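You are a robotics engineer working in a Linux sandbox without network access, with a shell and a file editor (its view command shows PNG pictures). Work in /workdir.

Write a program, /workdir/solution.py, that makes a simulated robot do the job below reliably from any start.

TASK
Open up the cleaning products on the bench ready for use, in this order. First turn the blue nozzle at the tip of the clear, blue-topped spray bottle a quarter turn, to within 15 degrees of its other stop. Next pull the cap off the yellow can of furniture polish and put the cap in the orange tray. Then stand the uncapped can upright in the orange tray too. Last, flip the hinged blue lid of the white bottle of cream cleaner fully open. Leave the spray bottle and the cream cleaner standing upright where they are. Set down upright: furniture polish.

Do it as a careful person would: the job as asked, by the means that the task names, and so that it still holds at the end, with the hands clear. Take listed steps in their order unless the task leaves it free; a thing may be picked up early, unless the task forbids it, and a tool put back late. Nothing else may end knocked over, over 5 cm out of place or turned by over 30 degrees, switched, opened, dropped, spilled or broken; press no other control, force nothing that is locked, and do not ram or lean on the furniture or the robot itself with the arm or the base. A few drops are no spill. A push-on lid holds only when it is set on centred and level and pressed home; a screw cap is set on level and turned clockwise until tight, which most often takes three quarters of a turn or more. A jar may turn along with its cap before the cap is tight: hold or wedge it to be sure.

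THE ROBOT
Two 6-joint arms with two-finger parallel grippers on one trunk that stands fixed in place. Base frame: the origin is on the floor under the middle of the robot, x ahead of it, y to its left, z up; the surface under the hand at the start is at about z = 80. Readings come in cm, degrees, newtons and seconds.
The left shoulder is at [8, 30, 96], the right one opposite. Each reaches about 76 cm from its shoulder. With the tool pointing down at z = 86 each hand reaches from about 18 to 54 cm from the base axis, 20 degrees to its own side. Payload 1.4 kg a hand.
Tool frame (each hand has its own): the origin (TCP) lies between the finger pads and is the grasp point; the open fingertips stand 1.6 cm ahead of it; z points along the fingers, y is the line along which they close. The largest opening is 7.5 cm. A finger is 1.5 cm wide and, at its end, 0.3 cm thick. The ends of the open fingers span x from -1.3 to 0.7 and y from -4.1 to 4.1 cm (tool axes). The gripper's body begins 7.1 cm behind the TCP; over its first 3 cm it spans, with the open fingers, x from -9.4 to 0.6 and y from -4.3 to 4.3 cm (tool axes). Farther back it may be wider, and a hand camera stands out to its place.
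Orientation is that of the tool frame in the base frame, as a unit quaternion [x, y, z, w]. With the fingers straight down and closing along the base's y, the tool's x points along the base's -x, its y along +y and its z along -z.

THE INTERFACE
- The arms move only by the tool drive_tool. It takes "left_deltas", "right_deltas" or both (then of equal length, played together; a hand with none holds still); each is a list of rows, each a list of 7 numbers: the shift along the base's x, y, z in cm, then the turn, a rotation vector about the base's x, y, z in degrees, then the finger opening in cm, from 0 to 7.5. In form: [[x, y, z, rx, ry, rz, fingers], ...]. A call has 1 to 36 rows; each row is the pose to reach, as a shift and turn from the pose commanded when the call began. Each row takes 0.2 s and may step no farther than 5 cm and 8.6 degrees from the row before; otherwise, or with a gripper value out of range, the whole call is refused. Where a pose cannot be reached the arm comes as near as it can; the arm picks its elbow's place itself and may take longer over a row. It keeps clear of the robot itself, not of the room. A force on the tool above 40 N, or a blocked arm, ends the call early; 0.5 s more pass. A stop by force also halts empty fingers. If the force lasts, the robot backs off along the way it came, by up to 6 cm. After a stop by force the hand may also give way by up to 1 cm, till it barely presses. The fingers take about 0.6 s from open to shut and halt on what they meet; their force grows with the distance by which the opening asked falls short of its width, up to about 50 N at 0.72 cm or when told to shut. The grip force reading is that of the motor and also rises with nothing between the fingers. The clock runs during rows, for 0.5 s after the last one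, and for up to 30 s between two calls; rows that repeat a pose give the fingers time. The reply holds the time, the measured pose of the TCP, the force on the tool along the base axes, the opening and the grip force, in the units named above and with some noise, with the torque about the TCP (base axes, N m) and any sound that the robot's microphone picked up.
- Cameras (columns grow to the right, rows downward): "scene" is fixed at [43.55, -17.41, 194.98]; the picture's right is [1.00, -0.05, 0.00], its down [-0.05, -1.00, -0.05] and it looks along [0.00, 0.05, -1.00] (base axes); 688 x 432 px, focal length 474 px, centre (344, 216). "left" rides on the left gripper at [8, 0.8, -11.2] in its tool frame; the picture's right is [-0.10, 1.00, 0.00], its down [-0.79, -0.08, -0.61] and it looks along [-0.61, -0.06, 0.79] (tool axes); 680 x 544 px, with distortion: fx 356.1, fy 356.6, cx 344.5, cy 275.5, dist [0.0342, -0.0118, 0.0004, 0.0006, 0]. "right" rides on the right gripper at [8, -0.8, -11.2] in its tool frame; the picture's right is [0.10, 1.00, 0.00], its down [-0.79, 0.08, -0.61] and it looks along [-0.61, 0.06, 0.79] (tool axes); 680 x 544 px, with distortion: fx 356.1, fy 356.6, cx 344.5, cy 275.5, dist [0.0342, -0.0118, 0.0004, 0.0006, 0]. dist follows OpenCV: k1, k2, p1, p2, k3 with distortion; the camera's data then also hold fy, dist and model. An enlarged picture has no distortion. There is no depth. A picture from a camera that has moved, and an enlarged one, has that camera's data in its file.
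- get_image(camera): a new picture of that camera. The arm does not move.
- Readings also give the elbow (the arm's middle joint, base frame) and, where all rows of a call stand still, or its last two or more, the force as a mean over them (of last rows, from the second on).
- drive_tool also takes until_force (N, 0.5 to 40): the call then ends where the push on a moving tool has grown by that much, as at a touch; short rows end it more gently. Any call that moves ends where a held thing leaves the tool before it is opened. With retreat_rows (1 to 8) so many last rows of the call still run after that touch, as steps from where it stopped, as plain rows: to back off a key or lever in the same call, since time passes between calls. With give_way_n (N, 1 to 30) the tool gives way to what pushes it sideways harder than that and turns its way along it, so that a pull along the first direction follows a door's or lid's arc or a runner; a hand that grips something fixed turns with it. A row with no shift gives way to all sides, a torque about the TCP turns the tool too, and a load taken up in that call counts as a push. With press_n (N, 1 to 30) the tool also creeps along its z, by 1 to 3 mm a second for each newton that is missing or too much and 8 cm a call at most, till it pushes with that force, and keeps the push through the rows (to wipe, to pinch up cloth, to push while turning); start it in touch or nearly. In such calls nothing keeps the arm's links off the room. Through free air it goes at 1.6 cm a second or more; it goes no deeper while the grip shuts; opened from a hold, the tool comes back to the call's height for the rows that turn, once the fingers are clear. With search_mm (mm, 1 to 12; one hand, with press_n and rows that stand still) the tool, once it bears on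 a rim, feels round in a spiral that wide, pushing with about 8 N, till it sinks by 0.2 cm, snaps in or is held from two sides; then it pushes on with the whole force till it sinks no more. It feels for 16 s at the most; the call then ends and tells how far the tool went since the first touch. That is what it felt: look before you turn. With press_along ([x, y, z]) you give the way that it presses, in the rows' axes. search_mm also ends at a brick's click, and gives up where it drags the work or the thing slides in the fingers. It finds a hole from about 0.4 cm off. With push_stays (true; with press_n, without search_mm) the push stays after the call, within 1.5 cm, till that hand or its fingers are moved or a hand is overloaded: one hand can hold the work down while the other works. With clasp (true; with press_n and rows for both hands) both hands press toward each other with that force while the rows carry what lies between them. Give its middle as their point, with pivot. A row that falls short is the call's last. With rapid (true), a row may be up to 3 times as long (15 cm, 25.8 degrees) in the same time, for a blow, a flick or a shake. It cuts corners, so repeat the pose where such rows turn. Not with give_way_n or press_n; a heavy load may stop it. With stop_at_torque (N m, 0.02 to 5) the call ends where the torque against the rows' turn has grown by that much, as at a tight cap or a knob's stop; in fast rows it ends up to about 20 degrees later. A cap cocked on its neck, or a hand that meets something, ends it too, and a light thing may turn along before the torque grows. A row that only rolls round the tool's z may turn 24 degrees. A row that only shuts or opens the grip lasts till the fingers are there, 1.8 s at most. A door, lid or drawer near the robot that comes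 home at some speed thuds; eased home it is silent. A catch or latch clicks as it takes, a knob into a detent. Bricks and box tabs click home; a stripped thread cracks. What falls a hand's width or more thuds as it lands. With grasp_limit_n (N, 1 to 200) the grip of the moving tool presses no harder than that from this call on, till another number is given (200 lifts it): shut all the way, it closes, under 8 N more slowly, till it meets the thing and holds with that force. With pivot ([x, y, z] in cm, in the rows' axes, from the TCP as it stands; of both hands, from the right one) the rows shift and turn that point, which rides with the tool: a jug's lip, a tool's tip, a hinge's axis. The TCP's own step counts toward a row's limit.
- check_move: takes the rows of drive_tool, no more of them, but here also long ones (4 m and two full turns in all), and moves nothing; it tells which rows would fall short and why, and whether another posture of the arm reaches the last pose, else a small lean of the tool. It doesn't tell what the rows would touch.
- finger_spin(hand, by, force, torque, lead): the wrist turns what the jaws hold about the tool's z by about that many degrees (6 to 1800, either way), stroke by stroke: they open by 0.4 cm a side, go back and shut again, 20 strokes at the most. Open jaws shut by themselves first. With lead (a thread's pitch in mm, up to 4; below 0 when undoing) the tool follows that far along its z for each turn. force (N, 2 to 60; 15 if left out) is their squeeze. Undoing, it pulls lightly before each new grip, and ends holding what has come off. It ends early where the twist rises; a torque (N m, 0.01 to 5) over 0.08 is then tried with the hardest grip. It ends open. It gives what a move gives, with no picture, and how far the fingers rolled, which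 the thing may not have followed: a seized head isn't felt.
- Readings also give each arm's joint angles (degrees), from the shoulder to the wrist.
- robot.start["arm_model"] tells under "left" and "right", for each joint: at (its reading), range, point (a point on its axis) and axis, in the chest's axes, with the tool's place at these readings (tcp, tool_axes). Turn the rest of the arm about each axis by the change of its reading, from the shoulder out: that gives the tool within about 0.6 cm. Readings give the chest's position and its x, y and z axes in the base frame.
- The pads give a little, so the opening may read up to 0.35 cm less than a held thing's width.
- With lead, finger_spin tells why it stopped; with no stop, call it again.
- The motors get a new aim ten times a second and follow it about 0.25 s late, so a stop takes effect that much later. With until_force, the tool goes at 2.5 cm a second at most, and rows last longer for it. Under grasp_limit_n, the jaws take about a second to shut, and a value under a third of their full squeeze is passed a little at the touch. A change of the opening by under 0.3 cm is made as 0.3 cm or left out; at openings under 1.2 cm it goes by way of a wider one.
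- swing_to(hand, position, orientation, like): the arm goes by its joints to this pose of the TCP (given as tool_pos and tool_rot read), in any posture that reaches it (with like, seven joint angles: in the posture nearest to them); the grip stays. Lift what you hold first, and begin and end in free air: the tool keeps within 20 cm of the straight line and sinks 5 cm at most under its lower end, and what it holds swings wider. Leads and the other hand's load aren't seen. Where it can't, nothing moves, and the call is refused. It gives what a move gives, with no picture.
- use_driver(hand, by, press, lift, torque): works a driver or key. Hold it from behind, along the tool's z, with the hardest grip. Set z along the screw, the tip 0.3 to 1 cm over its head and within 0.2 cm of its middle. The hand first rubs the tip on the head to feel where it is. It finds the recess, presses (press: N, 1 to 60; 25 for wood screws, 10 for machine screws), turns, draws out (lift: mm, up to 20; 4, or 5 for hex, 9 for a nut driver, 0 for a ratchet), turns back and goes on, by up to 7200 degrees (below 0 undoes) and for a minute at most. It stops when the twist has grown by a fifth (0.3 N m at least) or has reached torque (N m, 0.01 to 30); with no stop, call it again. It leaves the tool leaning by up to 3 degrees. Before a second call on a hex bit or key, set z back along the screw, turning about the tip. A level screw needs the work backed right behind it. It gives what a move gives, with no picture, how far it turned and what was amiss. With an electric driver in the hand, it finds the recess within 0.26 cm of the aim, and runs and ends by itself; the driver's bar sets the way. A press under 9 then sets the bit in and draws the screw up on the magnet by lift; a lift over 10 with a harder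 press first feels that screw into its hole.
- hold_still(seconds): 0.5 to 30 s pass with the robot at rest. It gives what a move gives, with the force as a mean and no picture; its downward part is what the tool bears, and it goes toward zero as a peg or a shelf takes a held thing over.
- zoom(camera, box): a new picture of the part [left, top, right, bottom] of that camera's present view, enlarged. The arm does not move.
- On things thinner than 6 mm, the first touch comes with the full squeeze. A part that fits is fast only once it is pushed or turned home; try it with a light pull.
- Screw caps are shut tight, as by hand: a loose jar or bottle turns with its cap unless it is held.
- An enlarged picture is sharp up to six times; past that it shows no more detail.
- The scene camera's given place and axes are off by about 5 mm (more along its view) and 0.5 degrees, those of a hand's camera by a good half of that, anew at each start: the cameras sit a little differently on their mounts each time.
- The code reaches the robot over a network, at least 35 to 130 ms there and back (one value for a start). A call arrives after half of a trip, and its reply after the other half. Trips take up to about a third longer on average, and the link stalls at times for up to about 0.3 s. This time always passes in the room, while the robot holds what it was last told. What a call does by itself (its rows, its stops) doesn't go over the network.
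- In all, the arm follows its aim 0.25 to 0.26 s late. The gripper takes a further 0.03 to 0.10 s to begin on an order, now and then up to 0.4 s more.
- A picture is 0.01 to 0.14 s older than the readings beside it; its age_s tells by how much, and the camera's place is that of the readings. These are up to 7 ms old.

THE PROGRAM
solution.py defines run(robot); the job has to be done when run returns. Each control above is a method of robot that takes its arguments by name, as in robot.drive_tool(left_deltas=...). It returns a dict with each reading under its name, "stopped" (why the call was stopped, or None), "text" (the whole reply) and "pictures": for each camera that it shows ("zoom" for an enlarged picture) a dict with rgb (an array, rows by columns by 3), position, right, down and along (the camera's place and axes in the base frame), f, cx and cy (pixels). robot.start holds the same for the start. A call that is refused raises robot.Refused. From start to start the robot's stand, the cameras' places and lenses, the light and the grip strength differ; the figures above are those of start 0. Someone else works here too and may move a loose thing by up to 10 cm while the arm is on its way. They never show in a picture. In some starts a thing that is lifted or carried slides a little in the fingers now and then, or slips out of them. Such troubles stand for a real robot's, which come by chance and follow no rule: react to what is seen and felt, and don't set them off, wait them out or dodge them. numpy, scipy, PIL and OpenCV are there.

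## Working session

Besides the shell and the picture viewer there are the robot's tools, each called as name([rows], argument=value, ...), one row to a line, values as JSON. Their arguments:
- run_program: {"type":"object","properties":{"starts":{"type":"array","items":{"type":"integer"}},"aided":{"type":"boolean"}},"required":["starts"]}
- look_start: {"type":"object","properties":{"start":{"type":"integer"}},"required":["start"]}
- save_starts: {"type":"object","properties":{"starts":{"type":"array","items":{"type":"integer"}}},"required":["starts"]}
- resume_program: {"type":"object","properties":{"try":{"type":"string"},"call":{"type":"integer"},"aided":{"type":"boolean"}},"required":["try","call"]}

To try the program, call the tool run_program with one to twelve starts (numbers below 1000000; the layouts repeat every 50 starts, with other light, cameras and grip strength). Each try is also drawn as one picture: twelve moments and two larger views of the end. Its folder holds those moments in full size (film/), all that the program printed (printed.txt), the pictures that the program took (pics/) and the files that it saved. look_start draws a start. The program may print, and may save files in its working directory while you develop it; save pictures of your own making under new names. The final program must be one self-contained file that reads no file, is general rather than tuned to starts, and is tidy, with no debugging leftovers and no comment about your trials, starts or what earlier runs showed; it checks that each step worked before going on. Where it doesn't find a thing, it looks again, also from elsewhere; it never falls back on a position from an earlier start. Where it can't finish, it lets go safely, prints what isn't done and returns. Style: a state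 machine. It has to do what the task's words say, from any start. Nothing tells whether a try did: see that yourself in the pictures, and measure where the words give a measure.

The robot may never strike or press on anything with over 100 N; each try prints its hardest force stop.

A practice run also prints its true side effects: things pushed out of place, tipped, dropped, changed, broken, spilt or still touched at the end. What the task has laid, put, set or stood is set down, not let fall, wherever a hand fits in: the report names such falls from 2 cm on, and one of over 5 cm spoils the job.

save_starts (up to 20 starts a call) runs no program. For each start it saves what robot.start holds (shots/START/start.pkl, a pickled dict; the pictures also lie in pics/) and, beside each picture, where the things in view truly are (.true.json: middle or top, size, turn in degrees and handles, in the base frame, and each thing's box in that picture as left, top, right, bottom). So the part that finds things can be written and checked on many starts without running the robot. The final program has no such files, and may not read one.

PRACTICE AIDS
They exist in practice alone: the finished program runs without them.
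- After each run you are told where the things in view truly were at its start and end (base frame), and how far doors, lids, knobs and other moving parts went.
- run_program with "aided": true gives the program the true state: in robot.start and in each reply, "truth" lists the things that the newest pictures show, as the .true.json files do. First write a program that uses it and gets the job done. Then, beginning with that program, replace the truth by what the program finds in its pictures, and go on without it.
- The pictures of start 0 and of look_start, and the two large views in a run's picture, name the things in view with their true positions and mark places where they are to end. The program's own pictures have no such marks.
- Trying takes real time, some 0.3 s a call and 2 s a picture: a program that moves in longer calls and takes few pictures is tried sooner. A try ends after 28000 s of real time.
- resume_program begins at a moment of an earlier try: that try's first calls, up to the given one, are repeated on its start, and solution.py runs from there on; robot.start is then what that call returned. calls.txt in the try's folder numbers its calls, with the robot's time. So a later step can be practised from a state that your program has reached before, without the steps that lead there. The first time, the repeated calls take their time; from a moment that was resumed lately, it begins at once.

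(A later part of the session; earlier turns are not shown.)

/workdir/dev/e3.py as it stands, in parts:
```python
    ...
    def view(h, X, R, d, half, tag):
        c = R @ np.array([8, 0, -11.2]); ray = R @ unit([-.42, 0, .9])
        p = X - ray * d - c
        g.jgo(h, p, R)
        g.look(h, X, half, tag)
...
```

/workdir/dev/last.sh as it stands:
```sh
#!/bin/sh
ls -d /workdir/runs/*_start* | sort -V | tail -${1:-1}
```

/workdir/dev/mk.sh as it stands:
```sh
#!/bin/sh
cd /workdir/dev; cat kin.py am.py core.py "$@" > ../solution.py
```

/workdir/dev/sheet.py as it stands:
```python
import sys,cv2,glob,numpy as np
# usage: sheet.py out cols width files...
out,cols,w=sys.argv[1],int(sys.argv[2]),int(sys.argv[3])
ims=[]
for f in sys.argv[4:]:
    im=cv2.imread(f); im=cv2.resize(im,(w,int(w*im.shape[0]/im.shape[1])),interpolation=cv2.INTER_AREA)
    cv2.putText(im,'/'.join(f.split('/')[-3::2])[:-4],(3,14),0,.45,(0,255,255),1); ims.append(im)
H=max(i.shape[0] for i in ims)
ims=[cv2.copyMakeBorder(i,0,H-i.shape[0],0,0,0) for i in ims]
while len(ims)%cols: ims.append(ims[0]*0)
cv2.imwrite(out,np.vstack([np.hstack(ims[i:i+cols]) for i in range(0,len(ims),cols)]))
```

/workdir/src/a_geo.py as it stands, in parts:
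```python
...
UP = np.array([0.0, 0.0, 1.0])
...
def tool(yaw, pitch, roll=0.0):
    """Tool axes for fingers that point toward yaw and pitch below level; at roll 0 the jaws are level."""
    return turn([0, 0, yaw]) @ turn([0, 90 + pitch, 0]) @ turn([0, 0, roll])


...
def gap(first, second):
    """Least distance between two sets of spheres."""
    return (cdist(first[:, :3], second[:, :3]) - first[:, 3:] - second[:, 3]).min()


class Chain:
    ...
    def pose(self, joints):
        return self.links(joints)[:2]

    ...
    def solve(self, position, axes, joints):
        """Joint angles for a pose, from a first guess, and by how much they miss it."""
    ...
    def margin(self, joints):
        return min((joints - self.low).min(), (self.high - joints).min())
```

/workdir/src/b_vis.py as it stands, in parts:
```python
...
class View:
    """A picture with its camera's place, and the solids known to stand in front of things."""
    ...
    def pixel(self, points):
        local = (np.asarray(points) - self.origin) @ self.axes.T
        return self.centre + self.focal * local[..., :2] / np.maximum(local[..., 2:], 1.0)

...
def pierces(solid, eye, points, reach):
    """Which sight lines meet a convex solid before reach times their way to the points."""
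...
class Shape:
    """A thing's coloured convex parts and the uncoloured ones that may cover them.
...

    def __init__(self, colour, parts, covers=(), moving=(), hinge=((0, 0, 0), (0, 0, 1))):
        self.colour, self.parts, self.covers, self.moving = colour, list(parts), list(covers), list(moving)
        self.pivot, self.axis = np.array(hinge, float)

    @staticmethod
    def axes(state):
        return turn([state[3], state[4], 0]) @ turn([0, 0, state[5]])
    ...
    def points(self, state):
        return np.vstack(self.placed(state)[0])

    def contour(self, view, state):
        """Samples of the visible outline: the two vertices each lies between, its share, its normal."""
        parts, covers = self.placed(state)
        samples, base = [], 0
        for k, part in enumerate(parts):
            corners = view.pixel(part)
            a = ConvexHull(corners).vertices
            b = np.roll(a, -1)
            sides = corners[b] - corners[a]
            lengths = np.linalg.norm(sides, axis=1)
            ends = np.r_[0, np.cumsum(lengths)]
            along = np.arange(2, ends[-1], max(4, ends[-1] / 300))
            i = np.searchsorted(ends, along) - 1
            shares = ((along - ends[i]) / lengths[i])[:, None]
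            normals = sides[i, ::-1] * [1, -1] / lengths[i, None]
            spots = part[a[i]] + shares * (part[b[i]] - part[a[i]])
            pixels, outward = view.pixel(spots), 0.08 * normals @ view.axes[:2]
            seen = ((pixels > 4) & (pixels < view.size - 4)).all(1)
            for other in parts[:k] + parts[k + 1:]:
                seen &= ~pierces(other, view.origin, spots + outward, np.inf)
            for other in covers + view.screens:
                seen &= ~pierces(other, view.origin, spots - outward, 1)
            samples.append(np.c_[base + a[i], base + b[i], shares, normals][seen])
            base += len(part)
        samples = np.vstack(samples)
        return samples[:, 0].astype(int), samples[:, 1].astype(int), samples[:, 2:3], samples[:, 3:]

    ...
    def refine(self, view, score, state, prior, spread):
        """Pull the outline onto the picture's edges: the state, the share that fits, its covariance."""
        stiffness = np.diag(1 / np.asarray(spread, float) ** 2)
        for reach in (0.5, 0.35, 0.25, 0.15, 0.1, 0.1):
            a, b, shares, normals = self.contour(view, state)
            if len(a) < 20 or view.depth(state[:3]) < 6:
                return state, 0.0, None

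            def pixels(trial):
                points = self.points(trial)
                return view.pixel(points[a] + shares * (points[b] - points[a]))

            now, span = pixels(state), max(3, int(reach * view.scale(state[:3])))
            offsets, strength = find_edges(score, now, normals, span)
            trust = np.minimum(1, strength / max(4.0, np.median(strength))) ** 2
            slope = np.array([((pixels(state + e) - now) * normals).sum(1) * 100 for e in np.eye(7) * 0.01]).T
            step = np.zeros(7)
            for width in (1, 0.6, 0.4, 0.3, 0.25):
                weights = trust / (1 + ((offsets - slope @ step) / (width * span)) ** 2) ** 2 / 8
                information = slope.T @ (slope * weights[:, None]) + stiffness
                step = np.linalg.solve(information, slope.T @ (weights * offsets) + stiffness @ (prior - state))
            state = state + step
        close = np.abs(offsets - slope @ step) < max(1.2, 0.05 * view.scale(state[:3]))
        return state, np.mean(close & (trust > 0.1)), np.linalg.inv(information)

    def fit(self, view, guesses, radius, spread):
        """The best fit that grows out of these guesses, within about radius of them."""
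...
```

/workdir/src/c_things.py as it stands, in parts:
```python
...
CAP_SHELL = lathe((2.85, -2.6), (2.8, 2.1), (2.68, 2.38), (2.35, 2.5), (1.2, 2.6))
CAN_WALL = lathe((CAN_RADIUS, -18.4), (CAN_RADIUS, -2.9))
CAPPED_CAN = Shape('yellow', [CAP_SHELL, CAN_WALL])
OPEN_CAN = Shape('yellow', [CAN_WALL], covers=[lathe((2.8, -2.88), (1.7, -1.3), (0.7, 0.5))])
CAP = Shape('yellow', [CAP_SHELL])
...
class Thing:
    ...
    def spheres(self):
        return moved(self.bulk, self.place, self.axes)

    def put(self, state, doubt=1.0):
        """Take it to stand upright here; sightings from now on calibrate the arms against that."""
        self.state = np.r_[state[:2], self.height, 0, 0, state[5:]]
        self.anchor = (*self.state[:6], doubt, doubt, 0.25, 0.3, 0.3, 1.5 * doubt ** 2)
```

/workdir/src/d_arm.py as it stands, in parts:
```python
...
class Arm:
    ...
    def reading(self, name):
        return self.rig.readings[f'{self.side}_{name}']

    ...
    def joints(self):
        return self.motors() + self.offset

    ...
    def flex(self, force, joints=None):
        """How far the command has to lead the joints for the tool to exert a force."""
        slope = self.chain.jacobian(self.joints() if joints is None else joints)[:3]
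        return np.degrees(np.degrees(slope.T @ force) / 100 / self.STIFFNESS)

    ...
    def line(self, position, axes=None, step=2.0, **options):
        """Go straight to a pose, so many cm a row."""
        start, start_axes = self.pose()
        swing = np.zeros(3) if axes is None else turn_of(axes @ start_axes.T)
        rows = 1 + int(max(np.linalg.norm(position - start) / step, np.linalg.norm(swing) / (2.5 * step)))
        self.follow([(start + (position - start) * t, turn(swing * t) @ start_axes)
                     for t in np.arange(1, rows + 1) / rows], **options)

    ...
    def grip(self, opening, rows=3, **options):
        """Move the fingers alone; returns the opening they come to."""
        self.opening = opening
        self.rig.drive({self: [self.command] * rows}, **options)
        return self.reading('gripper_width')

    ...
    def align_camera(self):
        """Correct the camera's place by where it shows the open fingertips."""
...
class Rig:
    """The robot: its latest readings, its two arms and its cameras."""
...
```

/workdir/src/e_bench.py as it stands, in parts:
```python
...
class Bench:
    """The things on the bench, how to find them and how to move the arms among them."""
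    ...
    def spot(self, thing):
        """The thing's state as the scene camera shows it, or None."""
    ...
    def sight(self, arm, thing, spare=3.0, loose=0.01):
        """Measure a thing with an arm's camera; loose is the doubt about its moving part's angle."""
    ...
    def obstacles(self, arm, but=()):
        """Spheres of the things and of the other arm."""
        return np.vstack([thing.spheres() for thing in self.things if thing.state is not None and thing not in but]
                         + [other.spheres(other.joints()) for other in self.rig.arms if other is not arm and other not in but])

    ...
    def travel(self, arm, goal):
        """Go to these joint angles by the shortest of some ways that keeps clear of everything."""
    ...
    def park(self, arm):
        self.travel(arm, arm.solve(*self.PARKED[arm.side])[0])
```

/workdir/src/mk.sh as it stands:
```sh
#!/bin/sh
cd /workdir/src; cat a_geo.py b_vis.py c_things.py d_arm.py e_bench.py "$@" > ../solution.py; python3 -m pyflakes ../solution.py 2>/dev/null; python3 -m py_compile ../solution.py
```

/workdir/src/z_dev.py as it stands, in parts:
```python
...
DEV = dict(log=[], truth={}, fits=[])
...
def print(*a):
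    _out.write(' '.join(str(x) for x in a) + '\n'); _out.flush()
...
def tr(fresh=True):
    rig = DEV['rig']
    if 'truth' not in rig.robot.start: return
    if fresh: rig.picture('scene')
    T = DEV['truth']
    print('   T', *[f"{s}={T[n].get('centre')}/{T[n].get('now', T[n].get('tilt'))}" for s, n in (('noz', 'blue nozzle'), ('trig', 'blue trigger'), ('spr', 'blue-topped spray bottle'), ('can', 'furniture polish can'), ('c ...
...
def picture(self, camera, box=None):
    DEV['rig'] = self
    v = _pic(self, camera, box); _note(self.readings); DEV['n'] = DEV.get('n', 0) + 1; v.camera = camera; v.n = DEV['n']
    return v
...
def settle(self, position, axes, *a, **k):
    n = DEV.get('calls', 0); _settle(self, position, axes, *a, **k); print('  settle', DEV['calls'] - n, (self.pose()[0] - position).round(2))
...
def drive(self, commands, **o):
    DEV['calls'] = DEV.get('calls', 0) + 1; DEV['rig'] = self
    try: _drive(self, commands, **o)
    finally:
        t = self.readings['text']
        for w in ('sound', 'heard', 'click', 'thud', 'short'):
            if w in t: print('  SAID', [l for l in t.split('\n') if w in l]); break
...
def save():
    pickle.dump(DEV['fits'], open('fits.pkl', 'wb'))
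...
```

View /workdir/runs/016_start0/film.png

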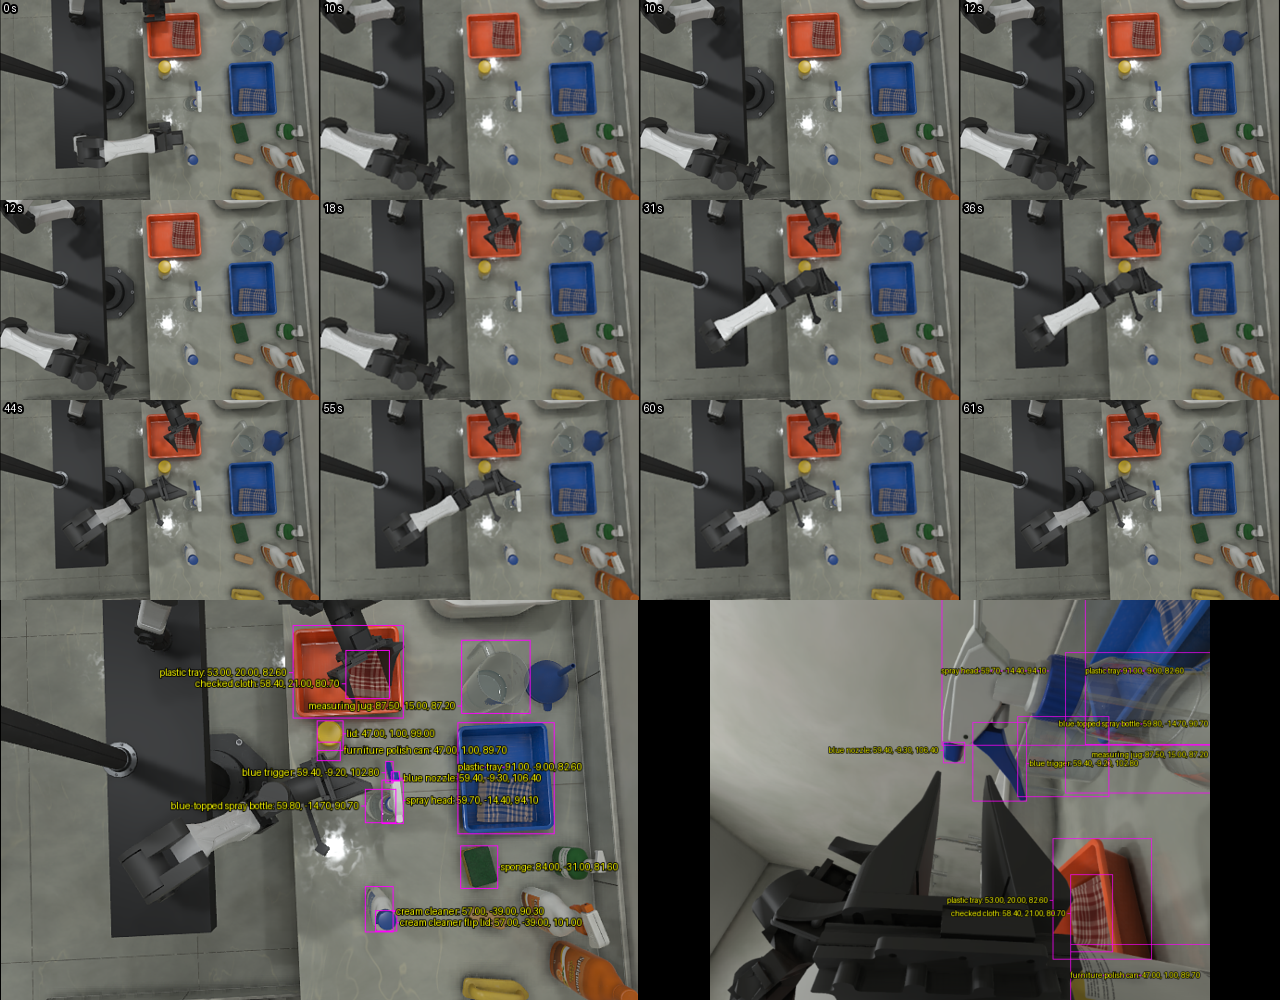

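```bash
cd /workdir; ls runs/016_start0/pics/*.png | tail -22 | xargs -n1 basename | tr '\n' ' '; P=$(ls runs/016_start0/pics/*zoom.png); set -- $P; python3 dev/sheet.py pics/s.png 4 400 runs/016_start0/fit0{2,3}.jpg ${13} ${14} ${17} ${18} runs/016_start0/fit1{0,3}.jpg
```

```text
022_zoom.png 026_zoom.png 028_zoom.png 031_zoom.png 034_zoom.png 036_zoom.png 039_zoom.png 041_zoom.png 043_zoom.png 045_zoom.png 048_zoom.png 049_scene.png 051_zoom.png 053_zoom.png 057_zoom.png 059_zoom.png 061_zoom.png 064_zoom.png 066_zoom.png 068_zoom.png 071_zoom.png 072_scene.png 
```

View /workdir/pics/s.png

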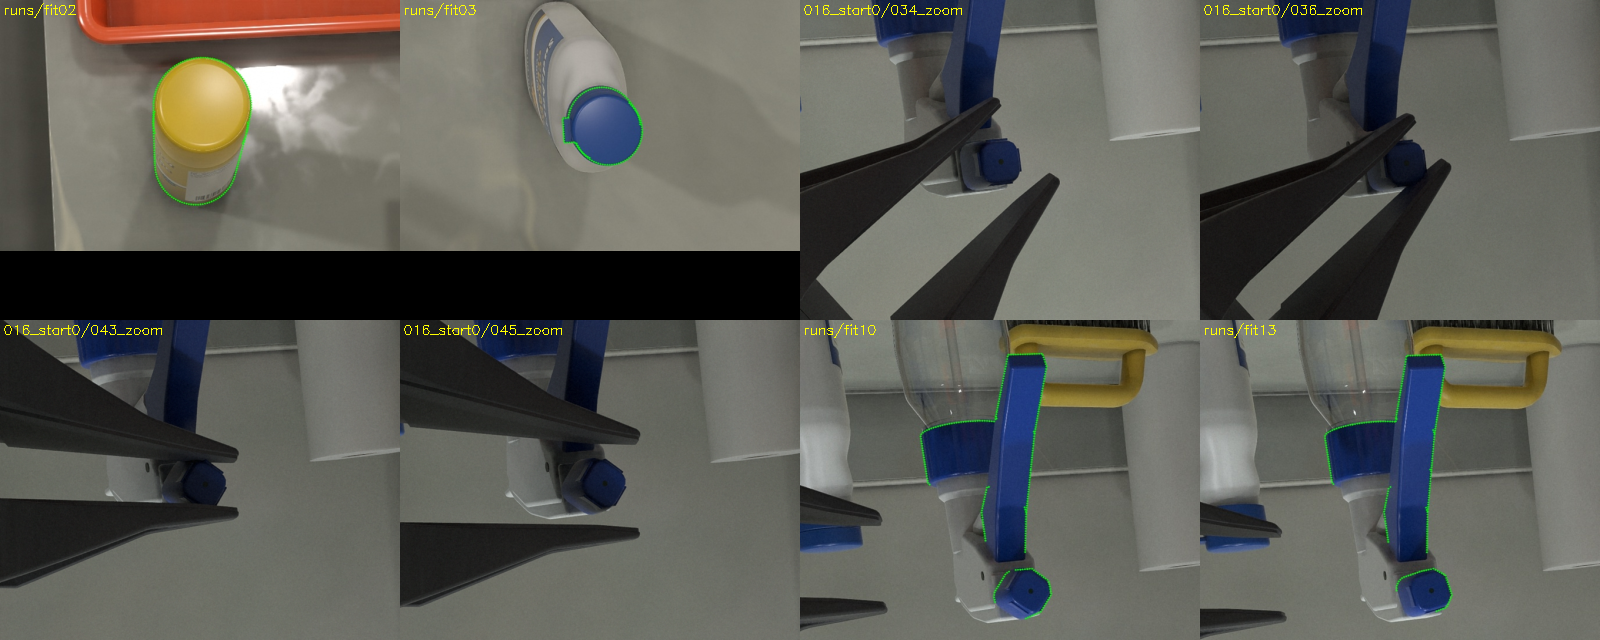

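```bash
cd /workdir/src; cat > off.py <<'E'
import pickle,sys
for f in ('a_geo','b_vis','c_things','d_arm','e_bench'): exec(open(f'/workdir/src/{f}.py').read())
np.set_printoptions(suppress=True, linewidth=200)
class Fake:
    def __init__(s,n=0): s.start=pickle.load(open(f'/workdir/shots/{n}/start.pkl','rb'))
def world(dx,dy,n=0):
    rig=Rig(Fake(n)); b=Bench(rig)
    for t,(x,y,yaw) in zip(b.things,((60,-9.6,90),(47,1,0),(57,-39,0),(53,20,0))): t.put(np.array([x+dx,y+dy,0,0,0,yaw,0.]))
    return rig,b
E
cat > t1.py <<'E'
exec(open('/workdir/src/off.py').read())
for dx,dy in ((0,0),(5,0),(5,10),(-5,10),(-5,5)):
    rig,b=world(dx,dy); L,R=rig.arms; X=b.can.place; ob=b.obstacles(R,[L,b.can]); cs=b.can.spheres()
    H=[];P=[]
    for yaw in range(0,81,10):
        for pitch,z in ((0,91.5),(5,90.5),(10,89.5),(15,88.5),(20,87.5),(10,91),(20,89)):
            q,m=R.solve(np.r_[X[:2],z],tool(yaw,pitch)); m=min(m,R.chain.margin(q+R.flex([0,0,-22],q)))
            if m>4:
                s=R.spheres(q,6.2); c=min(gap(s,ob),gap(R.spheres(q,fingers=False),cs))
                if c>.8: H.append((yaw,pitch,z,m,c,(s[:,2]-s[:,3]).min()-80,s))
    for yaw in range(-80,11,10):
        for pitch in (0,10,20,30,40,50):
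            q,m=L.solve(X+[0,0,.3],tool(yaw,pitch)); m=min(m,L.chain.margin(q+L.flex([0,0,22],q)))
            if m>4:
                s=L.spheres(q,7.2); c=min(gap(s,ob),gap(L.spheres(q,fingers=False),cs))
                if c>.8: P.append((yaw,pitch,m,c,s))
    print(dx,dy,len(H),len(P))
    for pitch in (0,10,20,30,40,50):
        out=sorted(((min(gap(h[-1],p[-1]),h[4],p[3]),h[:6],p[:4]) for h in H for p in P if p[1]==pitch),key=lambda o:-o[0])
        for o in out[:2]: print('   %.1f'%o[0],np.round(o[1],1),np.round(o[2],1))
E
time python3 t1.py
```

```text
0 0 63 56
   1.5 [80.   0.  91.5 19.8  4.3  0.9] [-80.    0.   15.1   4.1]
   1.5 [80.   5.  90.5 29.9  3.5  1. ] [-80.    0.   15.1   4.1]
   1.4 [80.   5.  90.5 29.9  3.5  1. ] [-80.   10.   23.3   4.1]
   1.4 [80.   0.  91.5 19.8  4.3  0.9] [-50.   10.   23.6   4.1]
   1.4 [80.   0.  91.5 19.8  4.3  0.9] [-40.   20.   43.5   3.9]
   1.4 [40.   0.  91.5 11.1  4.3  0.9] [-80.  20.  26.   4.]
   1.6 [80.   0.  91.5 19.8  4.3  0.9] [-20.  30.  68.   4.]
   1.6 [20.   0.  91.5 12.6  4.3  0.9] [-80.   30.   32.6   3.9]
   1.9 [20.   0.  91.5 12.6  4.3  0.9] [-70.   40.   50.6   4. ]
   1.9 [70.   0.  91.5 16.4  4.3  0.9] [-20.   40.   66.7   4. ]
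   2.0 [80.   0.  91.5 19.8  4.3  0.9] [-20.   50.   48.5   4.1]
   2.0 [30.   0.  91.5 11.3  4.3  0.9] [-70.   50.   39.3   4.1]
5 0 63 57
   1.5 [80.   0.  91.5 26.7  4.3  0.9] [-80.    0.   21.2   4.1]
   1.5 [80.   5.  90.5 27.6  3.5  1. ] [-80.    0.   21.2   4.1]
   1.4 [80.   5.  90.5 27.6  3.5  1. ] [-80.   10.   20.9   4.1]
   1.4 [80.   0.  91.5 26.7  4.3  0.9] [-50.   10.   27.3   4.1]
   1.4 [80.   0.  91.5 26.7  4.3  0.9] [-40.   20.   46.3   3.9]
   1.4 [70.   0.  91.5 23.3  4.3  0.9] [-50.   20.   49.9   3.9]
   1.6 [80.   0.  91.5 26.7  4.3  0.9] [-20.  30.  70.   4.]
   1.6 [70.   0.  91.5 23.3  4.3  0.9] [-30.   30.   67.9   3.9]
   1.9 [30.   0.  91.5 16.9  4.3  0.9] [-60.   40.   53.5   4. ]
   1.9 [40.   0.  91.5 17.   4.3  0.9] [-50.   40.   58.    3.9]
   2.0 [50.   0.  91.5 18.2  4.3  0.9] [-50.   50.   38.7   4.1]
   2.0 [40.   0.  91.5 17.   4.3  0.9] [-60.   50.   33.8   4.1]
5 10 63 55
   1.5 [80.   0.  91.5 34.2  4.3  0.9] [-80.    0.   11.5   4.1]
   1.5 [80.   5.  90.5 38.4  3.5  1. ] [-80.    0.   11.5   4.1]
   1.4 [80.   5.  90.5 38.4  3.5  1. ] [-80.   10.    5.    4.1]
   1.4 [80.   0.  91.5 34.2  4.3  0.9] [-50.   10.   30.1   4.1]
   1.4 [80.   0.  91.5 34.2  4.3  0.9] [-40.   20.   47.4   3.9]
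   1.4 [70.   0.  91.5 30.6  4.3  0.9] [-50.   20.   48.6   3.9]
   1.6 [80.   0.  91.5 34.2  4.3  0.9] [-20.   30.   65.1   4. ]
   1.6 [70.   0.  91.5 30.6  4.3  0.9] [-30.   30.   65.9   3.9]
   1.9 [10.   0.  91.5 31.7  4.3  0.9] [-80.  40.  30.   4.]
   1.9 [20.   0.  91.5 28.8  4.3  0.9] [-70.   40.   39.1   4. ]
   2.0 [80.   0.  91.5 34.2  4.3  0.9] [-20.   50.   51.1   4.1]
   2.0 [70.   0.  91.5 30.6  4.3  0.9] [-30.   50.   50.6   4.1]
-5 10 63 53
   1.5 [80.   0.  91.5 20.4  4.3  0.9] [-80.    0.   12.5   4.1]
   1.5 [80.   5.  90.5 30.2  3.5  1. ] [-80.    0.   12.5   4.1]
   1.4 [80.   5.  90.5 30.2  3.5  1. ] [-80.   10.    6.9   4.1]
   1.4 [70.   0.  91.5 17.9  4.3  0.9] [-60.   10.   33.8   4.1]
   1.4 [40.   0.  91.5 15.9  4.3  0.9] [-80.   20.   12.4   4. ]
   1.4 [50.   0.  91.5 15.6  4.3  0.9] [-70.   20.   24.9   4. ]
   1.6 [80.   0.  91.5 20.4  4.3  0.9] [-20.   30.   46.6   4. ]
   1.6 [20.   0.  91.5 19.7  4.3  0.9] [-80.   30.   22.3   3.9]
   1.9 [20.   0.  91.5 19.7  4.3  0.9] [-70.   40.   41.8   4. ]
   1.9 [80.   0.  91.5 20.4  4.3  0.9] [-10.  40.  60.   4.]
   2.0 [70.   0.  91.5 17.9  4.3  0.9] [-30.   50.   55.9   4.1]
   2.0 [30.   0.  91.5 17.3  4.3  0.9] [-70.   50.   41.4   4.1]
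-5 5 63 54
   1.5 [80.   0.  91.5 16.4  4.3  0.9] [-80.    0.   11.7   4.1]
   1.5 [80.   5.  90.5 27.2  3.5  1. ] [-80.    0.   11.7   4.1]
   1.4 [80.   5.  90.5 27.2  3.5  1. ] [-80.   10.   17.4   4.1]
   1.4 [70.   0.  91.5 13.5  4.3  0.9] [-60.   10.   28.5   4.1]
   1.4 [60.   0.  91.5 11.5  4.3  0.9] [-60.   20.   46.2   4. ]
   1.4 [50.   0.  91.5 10.5  4.3  0.9] [-70.   20.   34.2   4. ]
   1.6 [80.   0.  91.5 16.4  4.3  0.9] [-20.   30.   52.7   4. ]
   1.6 [30.   0.  91.5 11.5  4.3  0.9] [-70.  30.  40.   4.]
   1.9 [20.   0.  91.5 13.5  4.3  0.9] [-70.   40.   47.8   4. ]
   1.9 [80.   0.  91.5 16.4  4.3  0.9] [-10.   40.   60.8   4. ]
   2.0 [30.   0.  91.5 11.5  4.3  0.9] [-70.   50.   44.3   4.1]
   2.0 [20.   0.  91.5 13.5  4.3  0.9] [-80.   50.   37.1   4.1]
real	0m3.528s
user	0m3.534s
sys	0m0.151s
```

```bash
cd /workdir/src; cat > x0.py <<'E'
def begin(robot):
    rig = Rig(robot); b = Bench(rig); L, R = rig.arms; DEV['rig'] = rig
    for arm, s in ((L, 1), (R, -1)):
        arm.line(np.array([28, 33 * s, 102.]), tool(0, 65), 3)
        b.park(arm); print('align', arm.align_camera(), arm.mount.round(2))
    for t in b.things:
        st = b.spot(t)
        if st is None:
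            print('NOT SPOTTED', t.name); st = np.r_[DEV['truth'][{'spray bottle': 'blue nozzle', 'can': 'lid', 'cream cleaner': 'cream cleaner flip lid'}[t.name]]['centre'], 0, 0, 90 * (t is b.spray), 0]
        t.put(st)
    return rig, b, L, R
E
cat > x2.py <<'E'
def run(robot):
    rig, b, L, R = begin(robot); can = b.can; DEV['show'] = 'can cap'
    Rh, Rp = tool(45, 8), tool(-50, 40)
    hold = lambda back: (can.place - UP * 8.7 - back * Rh[:, 2], Rh)
    pull = lambda back: (can.place + UP * .3 - back * Rp[:, 2], Rp)
    b.travel(L, L.solve(*pull(12))[0]); b.sight(L, can)
    b.travel(R, R.solve(pull(0)[0] - UP * 5 - Rh[:, 2] * 12, Rh)[0]); b.sight(R, can)
    R.line(*hold(10)); b.sight(R, can)
    R.settle(*hold(5)); b.sight(R, can, 1.5)
    R.settle(*hold(0)); print('w', R.grip(0, grasp_limit_n=200)); tr()
    b.sight(L, can); L.settle(*pull(5)); b.sight(L, can, 1.5)
    L.settle(*pull(0)); print('w', L.grip(0, grasp_limit_n=30)); tr()
    l0, r0 = L.command.copy(), R.command.copy(); fl, fr = L.flex(UP), R.flex(-UP); pl, pr = L.pose()[0], R.pose()[0]; ql, qr = L.joints(), R.joints()
    print(fl.round(2), fr.round(2))
    for F in np.arange(2, 31, 2.):
        rig.drive({L: [l0 + fl * (F - 1), l0 + fl * F], R: [r0 + fr * (F + 1), r0 + fr * (F + 2)]})
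        print(F, 'L', (L.pose()[0] - pl).round(2), (L.joints() - ql).round(1), L.reading('contact_force'), L.reading('gripper_width'), 'R', (R.pose()[0] - pr).round(2), (R.joints() - qr).round(1), R.reading('contact_force'))
        rig.picture('right'); tr(False)
        if L.pose()[0][2] - pl[2] > 3: break
    rig.picture('left'); tr()
E
./mk.sh x0.py x2.py z_dev.py
```

```text
(no output)
```

run_program(starts=[0], aided=true)

```text
start 0: the program ran to its end; ended at 32 s after 30 calls; force stops 0; side effects: polish is still touched; picture: runs/017_start0/film.png
truly, at the start (base frame, cm): blue nozzle middle [60.0, -9.6, 106.4], turned to 0.0 degrees (shut 0.0, open 90.0); furniture polish can middle [47.0, 1.0, 89.7], turned -90.0 degrees; tray top [53.0, 20.0, 80.4], turned 0.0 degrees; cream cleaner flip lid middle [57.0, -39.0, 101.0], turned to -0.0 degrees (shut 0.0, open 150.0); plastic tray middle [53.0, 20.0, 82.6], turned 0.0 degrees; cream cleaner middle [57.0, -39.0, 90.3], turned -90.0 degrees; checked cloth middle [58.4, 21.0, 80.7], its own corners [[64.6, 27.7, 80.9], [64.2, 28.0, 81.0], [64.4, 26.2, 81.3], [63.9, 26.1, 81.3]], 26% lying open; blue-topped spray bottle middle [60.0, -15.0, 90.7], turned -90.0 degrees; spray head middle [60.0, -14.8, 94.1], turned -90.0 degrees; lid middle [47.0, 1.0, 99.0], turned -90.0 degrees; blue trigger middle [60.0, -9.5, 102.8], turned to -0.0 degrees (shut 0.0, open 30.0); top drawer middle [64.0, 37.0, 68.6], slid to 0.0 (shut 0.0, open 47.5); second drawer middle [64.0, 37.0, 56.4], slid to 0.0 (shut 0.0, open 47.5); sponge middle [84.0, -31.0, 81.6]
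truly, at the end (base frame, cm): blue nozzle middle [60.0, -9.6, 106.4], turned to 0.0 degrees (shut 0.0, open 90.0); furniture polish can middle [47.0, 1.0, 89.8], turned -90.0 degrees; tray top [53.0, 20.0, 80.4], turned 0.0 degrees; cream cleaner flip lid middle [57.0, -39.0, 101.0], turned to -0.0 degrees (shut 0.0, open 150.0); lid middle [47.0, 1.0, 99.0], turned -90.0 degrees; blue trigger middle [60.0, -9.5, 102.8], turned to -0.0 degrees (shut 0.0, open 30.0); blue-topped spray bottle middle [60.0, -15.0, 90.7], turned -90.0 degrees; plastic tray middle [53.0, 20.0, 82.6], turned 0.0 degrees; spray head middle [60.0, -14.8, 94.1], turned -90.0 degrees; checked cloth middle [58.4, 21.0, 80.7], its own corners [[64.6, 27.7, 80.9], [64.2, 28.0, 81.0], [64.4, 26.2, 81.3], [63.9, 26.1, 81.3]], 26% lying open; cream cleaner middle [57.0, -39.0, 90.3], turned -90.0 degrees; measuring jug middle [87.5, 15.0, 87.2], turned 110.0 degrees; top drawer middle [64.0, 37.0, 68.6], slid to 0.0 (shut 0.0, open 47.5)
truly, parts that move: blue nozzle turns from 0 (shut) to 90 (open) degrees: 0 at the start, 0 to 0 on the way, 0 at the end; cream cleaner flip lid turns from 0 (shut) to 150 (open) degrees: -0 at the start, -0 to -0 on the way, -0 at the end; blue trigger turns from 0 (shut) to 30 (open) degrees: -0 at the start, -0 to -0 on the way, -0 at the end; top drawer slides from 0 (shut) to 475 (open) mm: 0 at the start, 0 to 0 on the way, 0 at the end; second drawer slides from 0 (shut) to 475 (open) mm: 0 at the start, 0 to 0 on the way, 0 at the end
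```

```bash
cd /workdir; cat $(dev/last.sh)/out.txt
```

```text
align True [ 0.   -0.03 -0.4 ]
align True [ 0.07 -0.29 -0.35]
  fit0 SPRAY scene q 0.20 [ 54.18 -34.62 106.4   -0.     0.   116.98  -0.  ] d [ 0.05  0.22 -0.   -0.    0.   -3.02 -0.  ]
  fit1 SPRAY scene q 0.97 [ 59.79  -9.52 106.4   -0.02   0.    89.94  -0.  ] d [ -0.02  -1.1    0.    -0.02   0.   -10.06  -0.  ]
  fit2 CAPPED_CAN scene q 0.73 [46.64  1.22 98.95  0.01 -0.01  0.    0.  ] d [ 0.04 -0.23 -0.05  0.01 -0.01  0.    0.  ]
  fit3 FLIP_TOP scene q 0.61 [ 56.78 -39.21 101.     0.     0.    -0.     0.  ] d [ 0.04  0.1  -0.    0.    0.   -0.    0.  ]
  fit4 TRAY scene q 1.00 [52.6  20.13 85.68  0.07 -0.03 -0.17  0.  ] d [ 0.02 -0.04  0.38  0.07 -0.03 -0.17  0.  ]
  fit5 CAPPED_CAN left q 0.63 [47.63  0.56 98.56 -1.11  0.95  0.    0.  ] d [ 0.99 -0.65 -0.44 -1.11  0.95  0.    0.  ]
     cal left [ 0.3 -1.3  0.3  0.9  0.7 -1.1] -> [47.18  0.91 98.98 -0.24  0.03 -0.53  0.  ]
  fit6 CAPPED_CAN right q 0.67 [47.93  1.7  98.19  1.81  3.17  1.79  0.  ] d [ 0.76  0.78 -0.79  2.04  3.15  2.32  0.  ]
     cal right [ 0.3 -1.5  1.  -0.7 -0.  -2.9] -> [47.41  1.74 99.03  0.35  0.1   2.55  0.  ]
  fit7 CAPPED_CAN right q 0.56 [47.55  1.57 99.33  0.56  0.1   2.55  0.  ] d [ 0.14 -0.17  0.29  0.21 -0.   -0.    0.  ]
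     cal right [ 0.7 -0.7  0.2 -0.6  0.6 -3.1] -> [47.81  1.82 99.14  0.23  0.03  2.32  0.  ]
  settle 1 [ 0.02 -0.01 -0.05]
  fit8 CAPPED_CAN right q 0.53 [47.75  1.57 99.22  0.33 -0.07  2.32  0.  ] d [-0.06 -0.25  0.07  0.1  -0.1  -0.    0.  ]
     cal right [ 1.2  0.  -0.4 -0.7  1.6 -3. ] -> [47.93  1.83 99.09  0.35 -0.11  1.87  0.  ]
  settle 4 [ 0.05 -0.02  0.02]
w 5.53
   T can=[47.0, 1.0, 89.8]/0 cap=[47.0, 1.0, 99.0]/0
  fit9 CAPPED_CAN left q 0.48 [47.09  1.08 99.11 -0.    0.63  1.87  0.  ] d [-0.84 -0.75  0.02 -0.35  0.74  0.    0.  ]
Traceback (most recent call last):
  File "solution.py", line 778, in run
    try: _run(robot)
         ~~~~^^^^^^^
  File "solution.py", line 711, in run
    b.sight(L, can); L.settle(*pull(5)); b.sight(L, can, 1.5)
    ~~~~~~~^^^^^^^^
  File "solution.py", line 643, in sight
    raise Trouble(f'the {thing.name} is not where it was')
<run_path>.Trouble: the can is not where it was
```

```bash
cd /workdir; python3 dev/sheet.py pics/s.png 3 520 runs/017_start0/fit0{5,6,7,8,9}.jpg $(ls runs/017_start0/pics/*scene.png | tail -1)
```

```text
(no output)
```

View /workdir/pics/s.png

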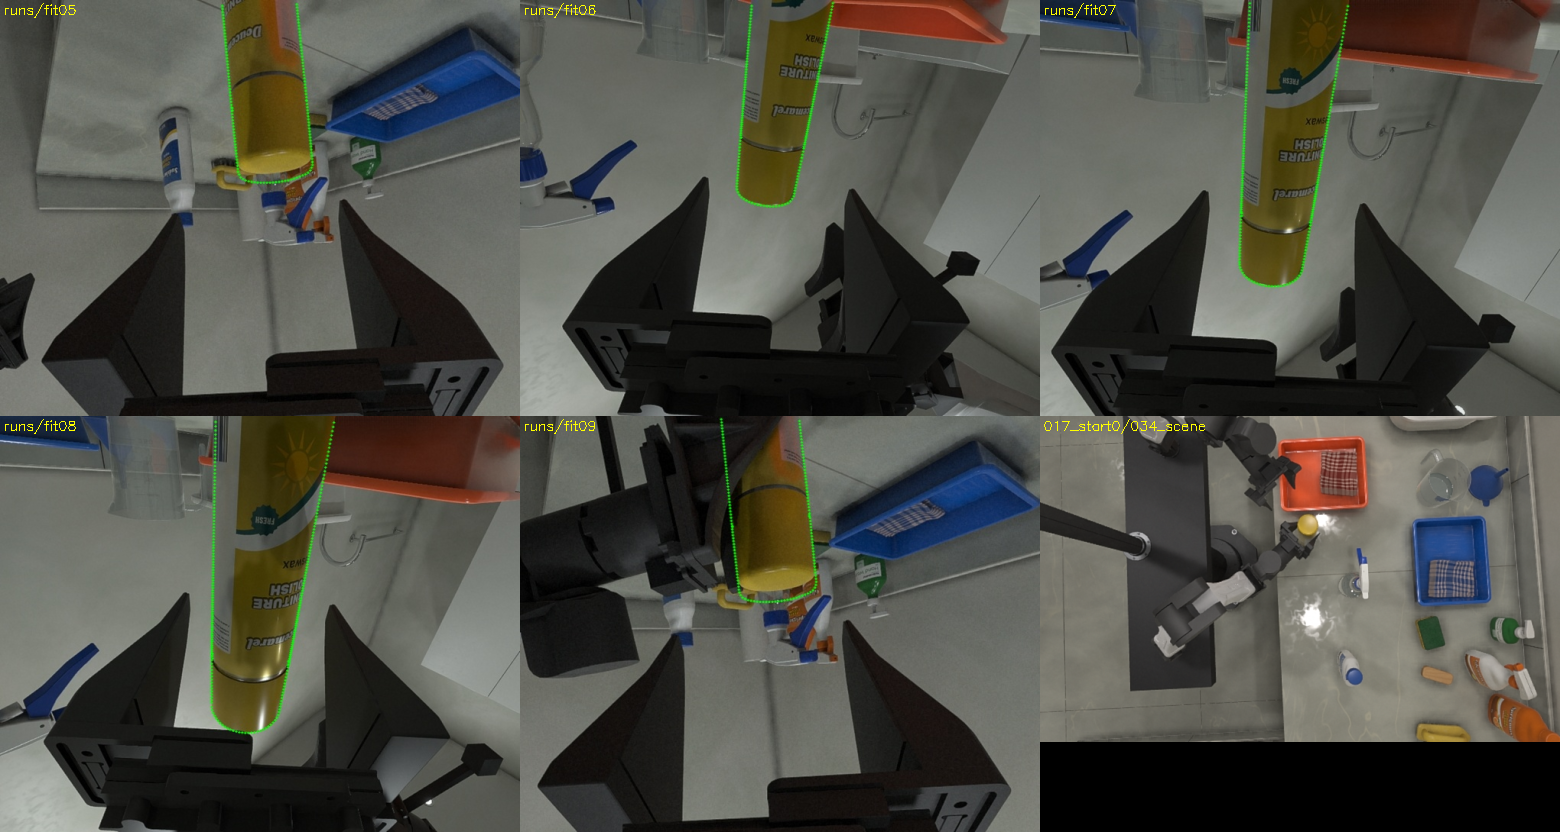

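```bash
cd /workdir/src; python3 - <<'E'
s=open('b_vis.py').read()
s=s.replace('''hinge=((0, 0, 0), (0, 0, 1))):
''','''hinge=((0, 0, 0), (0, 0, 1)), seams=False, reach=0.5):
''').replace('''        self.pivot, self.axis = np.array(hinge, float)
''','''        self.pivot, self.axis = np.array(hinge, float)
        self.seams = seams      # whether a line shows where one part lies before another
        self.reach = reach      # how far from the outline edges are first looked for
''').replace('''                seen &= ~pierces(other, view.origin, spots + outward, np.inf)
''','''                seen &= ~pierces(other, view.origin, spots + outward, 1 if self.seams else np.inf)
''').replace('for reach in (0.5, 0.35, 0.25, 0.15, 0.1, 0.1):','for reach in np.geomspace(self.reach, 0.09, 7):')
open('b_vis.py','w').write(s)
s=open('c_things.py').read()
s=s.replace("CAPPED_CAN = Shape('yellow', [CAP_SHELL, CAN_WALL])","CAPPED_CAN = Shape('yellow', [CAP_SHELL, CAN_WALL], seams=True, reach=1.3)")
s=s.replace("(0.7, 0.5))])","(0.7, 0.5))], reach=1.3)")
open('c_things.py','w').write(s)
E
cat > refit.py <<'E'
exec(open('/workdir/src/off.py').read())
import os
def load(run):
    F=pickle.load(open(f'/workdir/runs/{run}/fits.pkl','rb'))
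    for f in F:
        v=View.__new__(View); v.__dict__.update(f['view']); f['v']=v
    return F
def overlay(shape,view,state,name):
    im = view.rgb.copy(); a, b, t, n = shape.contour(view, state); P = shape.points(state)
    for u in view.pixel(P[a] + t * (P[b] - P[a])): cv2.circle(im, (int(u[0] * 16 - 8), int(u[1] * 16 - 8)), 14, (0, 255, 0), -1, cv2.LINE_AA, 4)
    cv2.imwrite(name, im[..., ::-1])
if __name__=='__main__':
    F=load(sys.argv[1])
    for j,k in enumerate(map(int,sys.argv[2:])):
        f=F[k]; sh=globals()[f['name']]; o=sh.fit(f['v'],f['guesses'],f['radius'],f['spread'])
        print(k,f['name'],'q %.2f -> %.2f'%(f['out'][1],o[1]),f['out'][0].round(2),o[0].round(2), None if o[2] is None else np.sqrt(np.diag(o[2])).round(2)); overlay(sh,f['v'],o[0],f'/workdir/pics/r{j}.png')
E
python3 refit.py 017_start0 3 5 6 7 8 9; cd ..; python3 dev/sheet.py pics/s.png 3 600 pics/r{0,1,2,3,4,5}.png
```

```text
3 FLIP_TOP q 0.61 -> 0.61 [ 56.78 -39.21 101.     0.     0.    -0.     0.  ] [ 56.78 -39.21 101.     0.     0.    -0.     0.  ] [0.03 0.05 0.19 0.2  0.2  0.01 0.01]
5 CAPPED_CAN q 0.63 -> 0.79 [47.63  0.56 98.56 -1.11  0.95  0.    0.  ] [47.46  0.75 97.8  -2.82 -0.42  2.09  0.  ] [0.1  0.12 0.08 1.28 0.93 0.01 0.01]
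6 CAPPED_CAN q 0.67 -> 0.65 [47.93  1.7  98.19  1.81  3.17  1.79  0.  ] [47.79  1.56 98.03  3.69  1.59  1.79  0.  ] [0.17 0.16 0.14 1.58 1.14 0.01 0.01]
7 CAPPED_CAN q 0.56 -> 0.59 [47.55  1.57 99.33  0.56  0.1   2.55  0.  ] [47.49  1.5  99.22  2.35 -1.23  2.55  0.  ] [0.13 0.14 0.17 1.08 0.72 0.01 0.01]
8 CAPPED_CAN q 0.53 -> 0.57 [47.75  1.57 99.22  0.33 -0.07  2.32  0.  ] [47.72  1.54 99.12  1.26 -0.69  2.32  0.  ] [0.09 0.1  0.16 0.84 0.52 0.01 0.01]
9 CAPPED_CAN q 0.48 -> 0.64 [47.09  1.08 99.11 -0.    0.63  1.87  0.  ] [46.88  1.33 98.29 -1.35 -0.17  1.87  0.  ] [0.13 0.15 0.09 1.28 1.59 0.01 0.01]
```

View /workdir/pics/s.png

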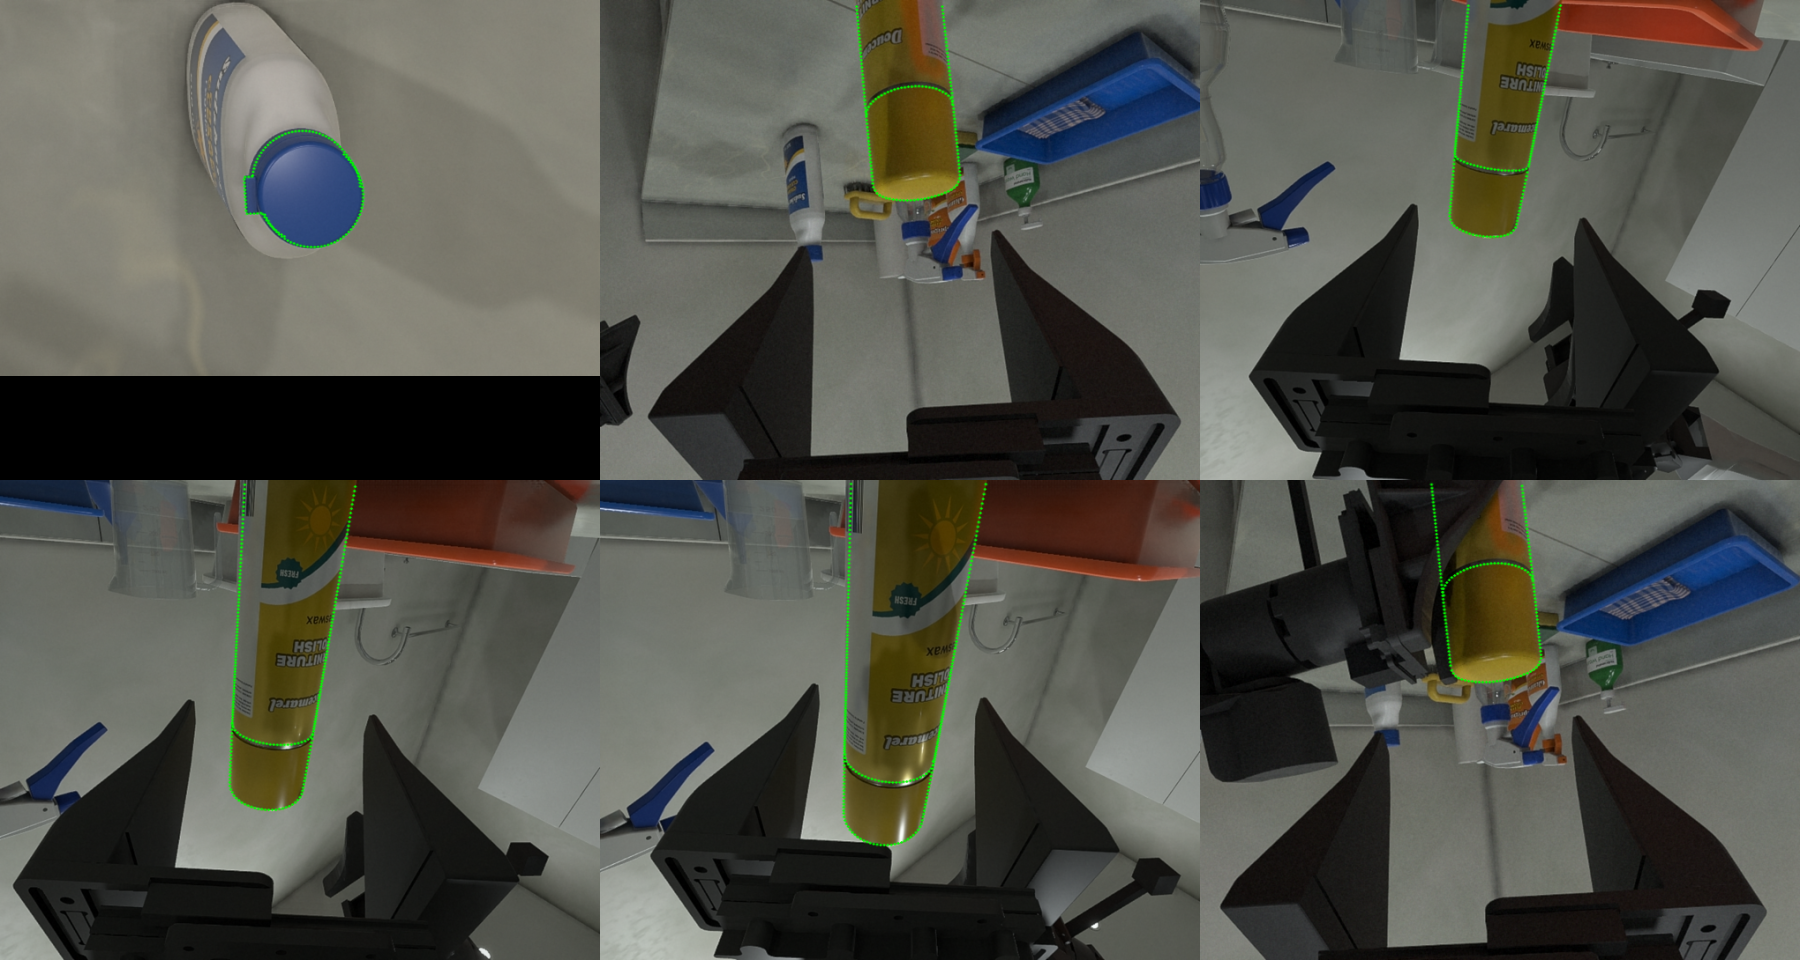

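```bash
cd /workdir/src; cat > t2.py <<'E'
__name__='x'; exec(open('/workdir/src/refit.py').read())
F=load('016_start0')+load('017_start0')[5:]
orig=View.tint
for pw in (0,.5,1):
    def tint(self,colour):
        s,m=orig(self,colour); top=cv2.GaussianBlur(self.rgb.astype(np.float32),(0,0),1).max(2)
        return s*(110/(top+15))**pw,m
    View.tint=tint
    O=[globals()[f['name']].fit(f['v'],f['guesses'],f['radius'],f['spread']) for f in F]
    print(pw,np.round([o[1] for o in O],2)); print('   ',O[10][0][6].round(1),O[13][0][6].round(1),O[3][0].round(2),O[9][0].round(2),O[-2][0].round(2))
E
python3 t2.py
```

```text
0 [0.21 0.97 0.71 0.61 1.   0.98 0.97 0.89 0.97 0.95 0.93 0.99 0.94 0.95 0.79 0.65 0.59 0.57 0.64]
    40.5 77.9 [ 56.78 -39.21 101.     0.     0.    -0.     0.  ] [ 60.45  -9.68 106.58  -0.03   0.11  90.34  -0.45] [47.72  1.54 99.12  1.26 -0.69  2.32  0.  ]
0.5 [0.2  0.95 0.65 0.62 0.99 0.99 0.96 0.9  0.98 0.96 0.93 0.98 0.93 0.96 0.74 0.65 0.6  0.57 0.61]
    40.5 78.0 [ 56.78 -39.21 101.     0.     0.    -0.     0.  ] [ 60.46  -9.67 106.57  -0.06   0.06  90.23  -0.45] [47.73  1.56 99.13  1.17 -0.68  2.32  0.  ]
1 [0.22 0.95 0.65 0.62 0.88 0.99 0.97 0.89 0.98 0.96 0.93 0.98 0.93 0.95 0.71 0.67 0.58 0.55 0.58]
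    40.4 78.7 [ 56.78 -39.21 101.     0.     0.     0.     0.  ] [ 60.46  -9.67 106.58  -0.07   0.05  90.2   -0.45] [47.75  1.59 99.18  1.21 -0.78  2.32  0.  ]
```

```bash
cd /workdir/src; python3 refit.py 017_start0 3; python3 - <<'E'
from PIL import Image
import glob
a=Image.open('/workdir/pics/r0.png'); print(a.size); w,h=a.size
a.crop((w//2-110,h//2-110,w//2+110,h//2+110)).resize((660,660),Image.LANCZOS).save('/workdir/pics/r1.png')
import pickle
for r in sorted(glob.glob('/workdir/runs/*/log.pkl')):
    print(r,[(i,e['tag']) for i,e in enumerate(pickle.load(open(r,'rb'))) if e.get('kind')=='flip' or 'flip' in e['tag']])
E
```

```text
3 FLIP_TOP q 0.61 -> 0.61 [ 56.78 -39.21 101.     0.     0.    -0.     0.  ] [ 56.78 -39.21 101.     0.     0.    -0.     0.  ] [0.03 0.05 0.19 0.2  0.2  0.01 0.01]
(688, 432)
/workdir/runs/005_start0/log.pkl []
/workdir/runs/006_start0/log.pkl []
/workdir/runs/007_start0/log.pkl []
/workdir/runs/007_start1/log.pkl []
/workdir/runs/007_start2/log.pkl []
/workdir/runs/007_start9/log.pkl []
/workdir/runs/009_start0/log.pkl [(3, ' flip'), (5, ' flip'), (7, ' flip')]
/workdir/runs/010_start0/log.pkl []
/workdir/runs/011_start0/log.pkl []
/workdir/runs/012_start0/log.pkl []
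/workdir/runs/013_start0/log.pkl []
/workdir/runs/014_start1/log.pkl []
/workdir/runs/014_start4/log.pkl []
/workdir/runs/014_start9/log.pkl []
```

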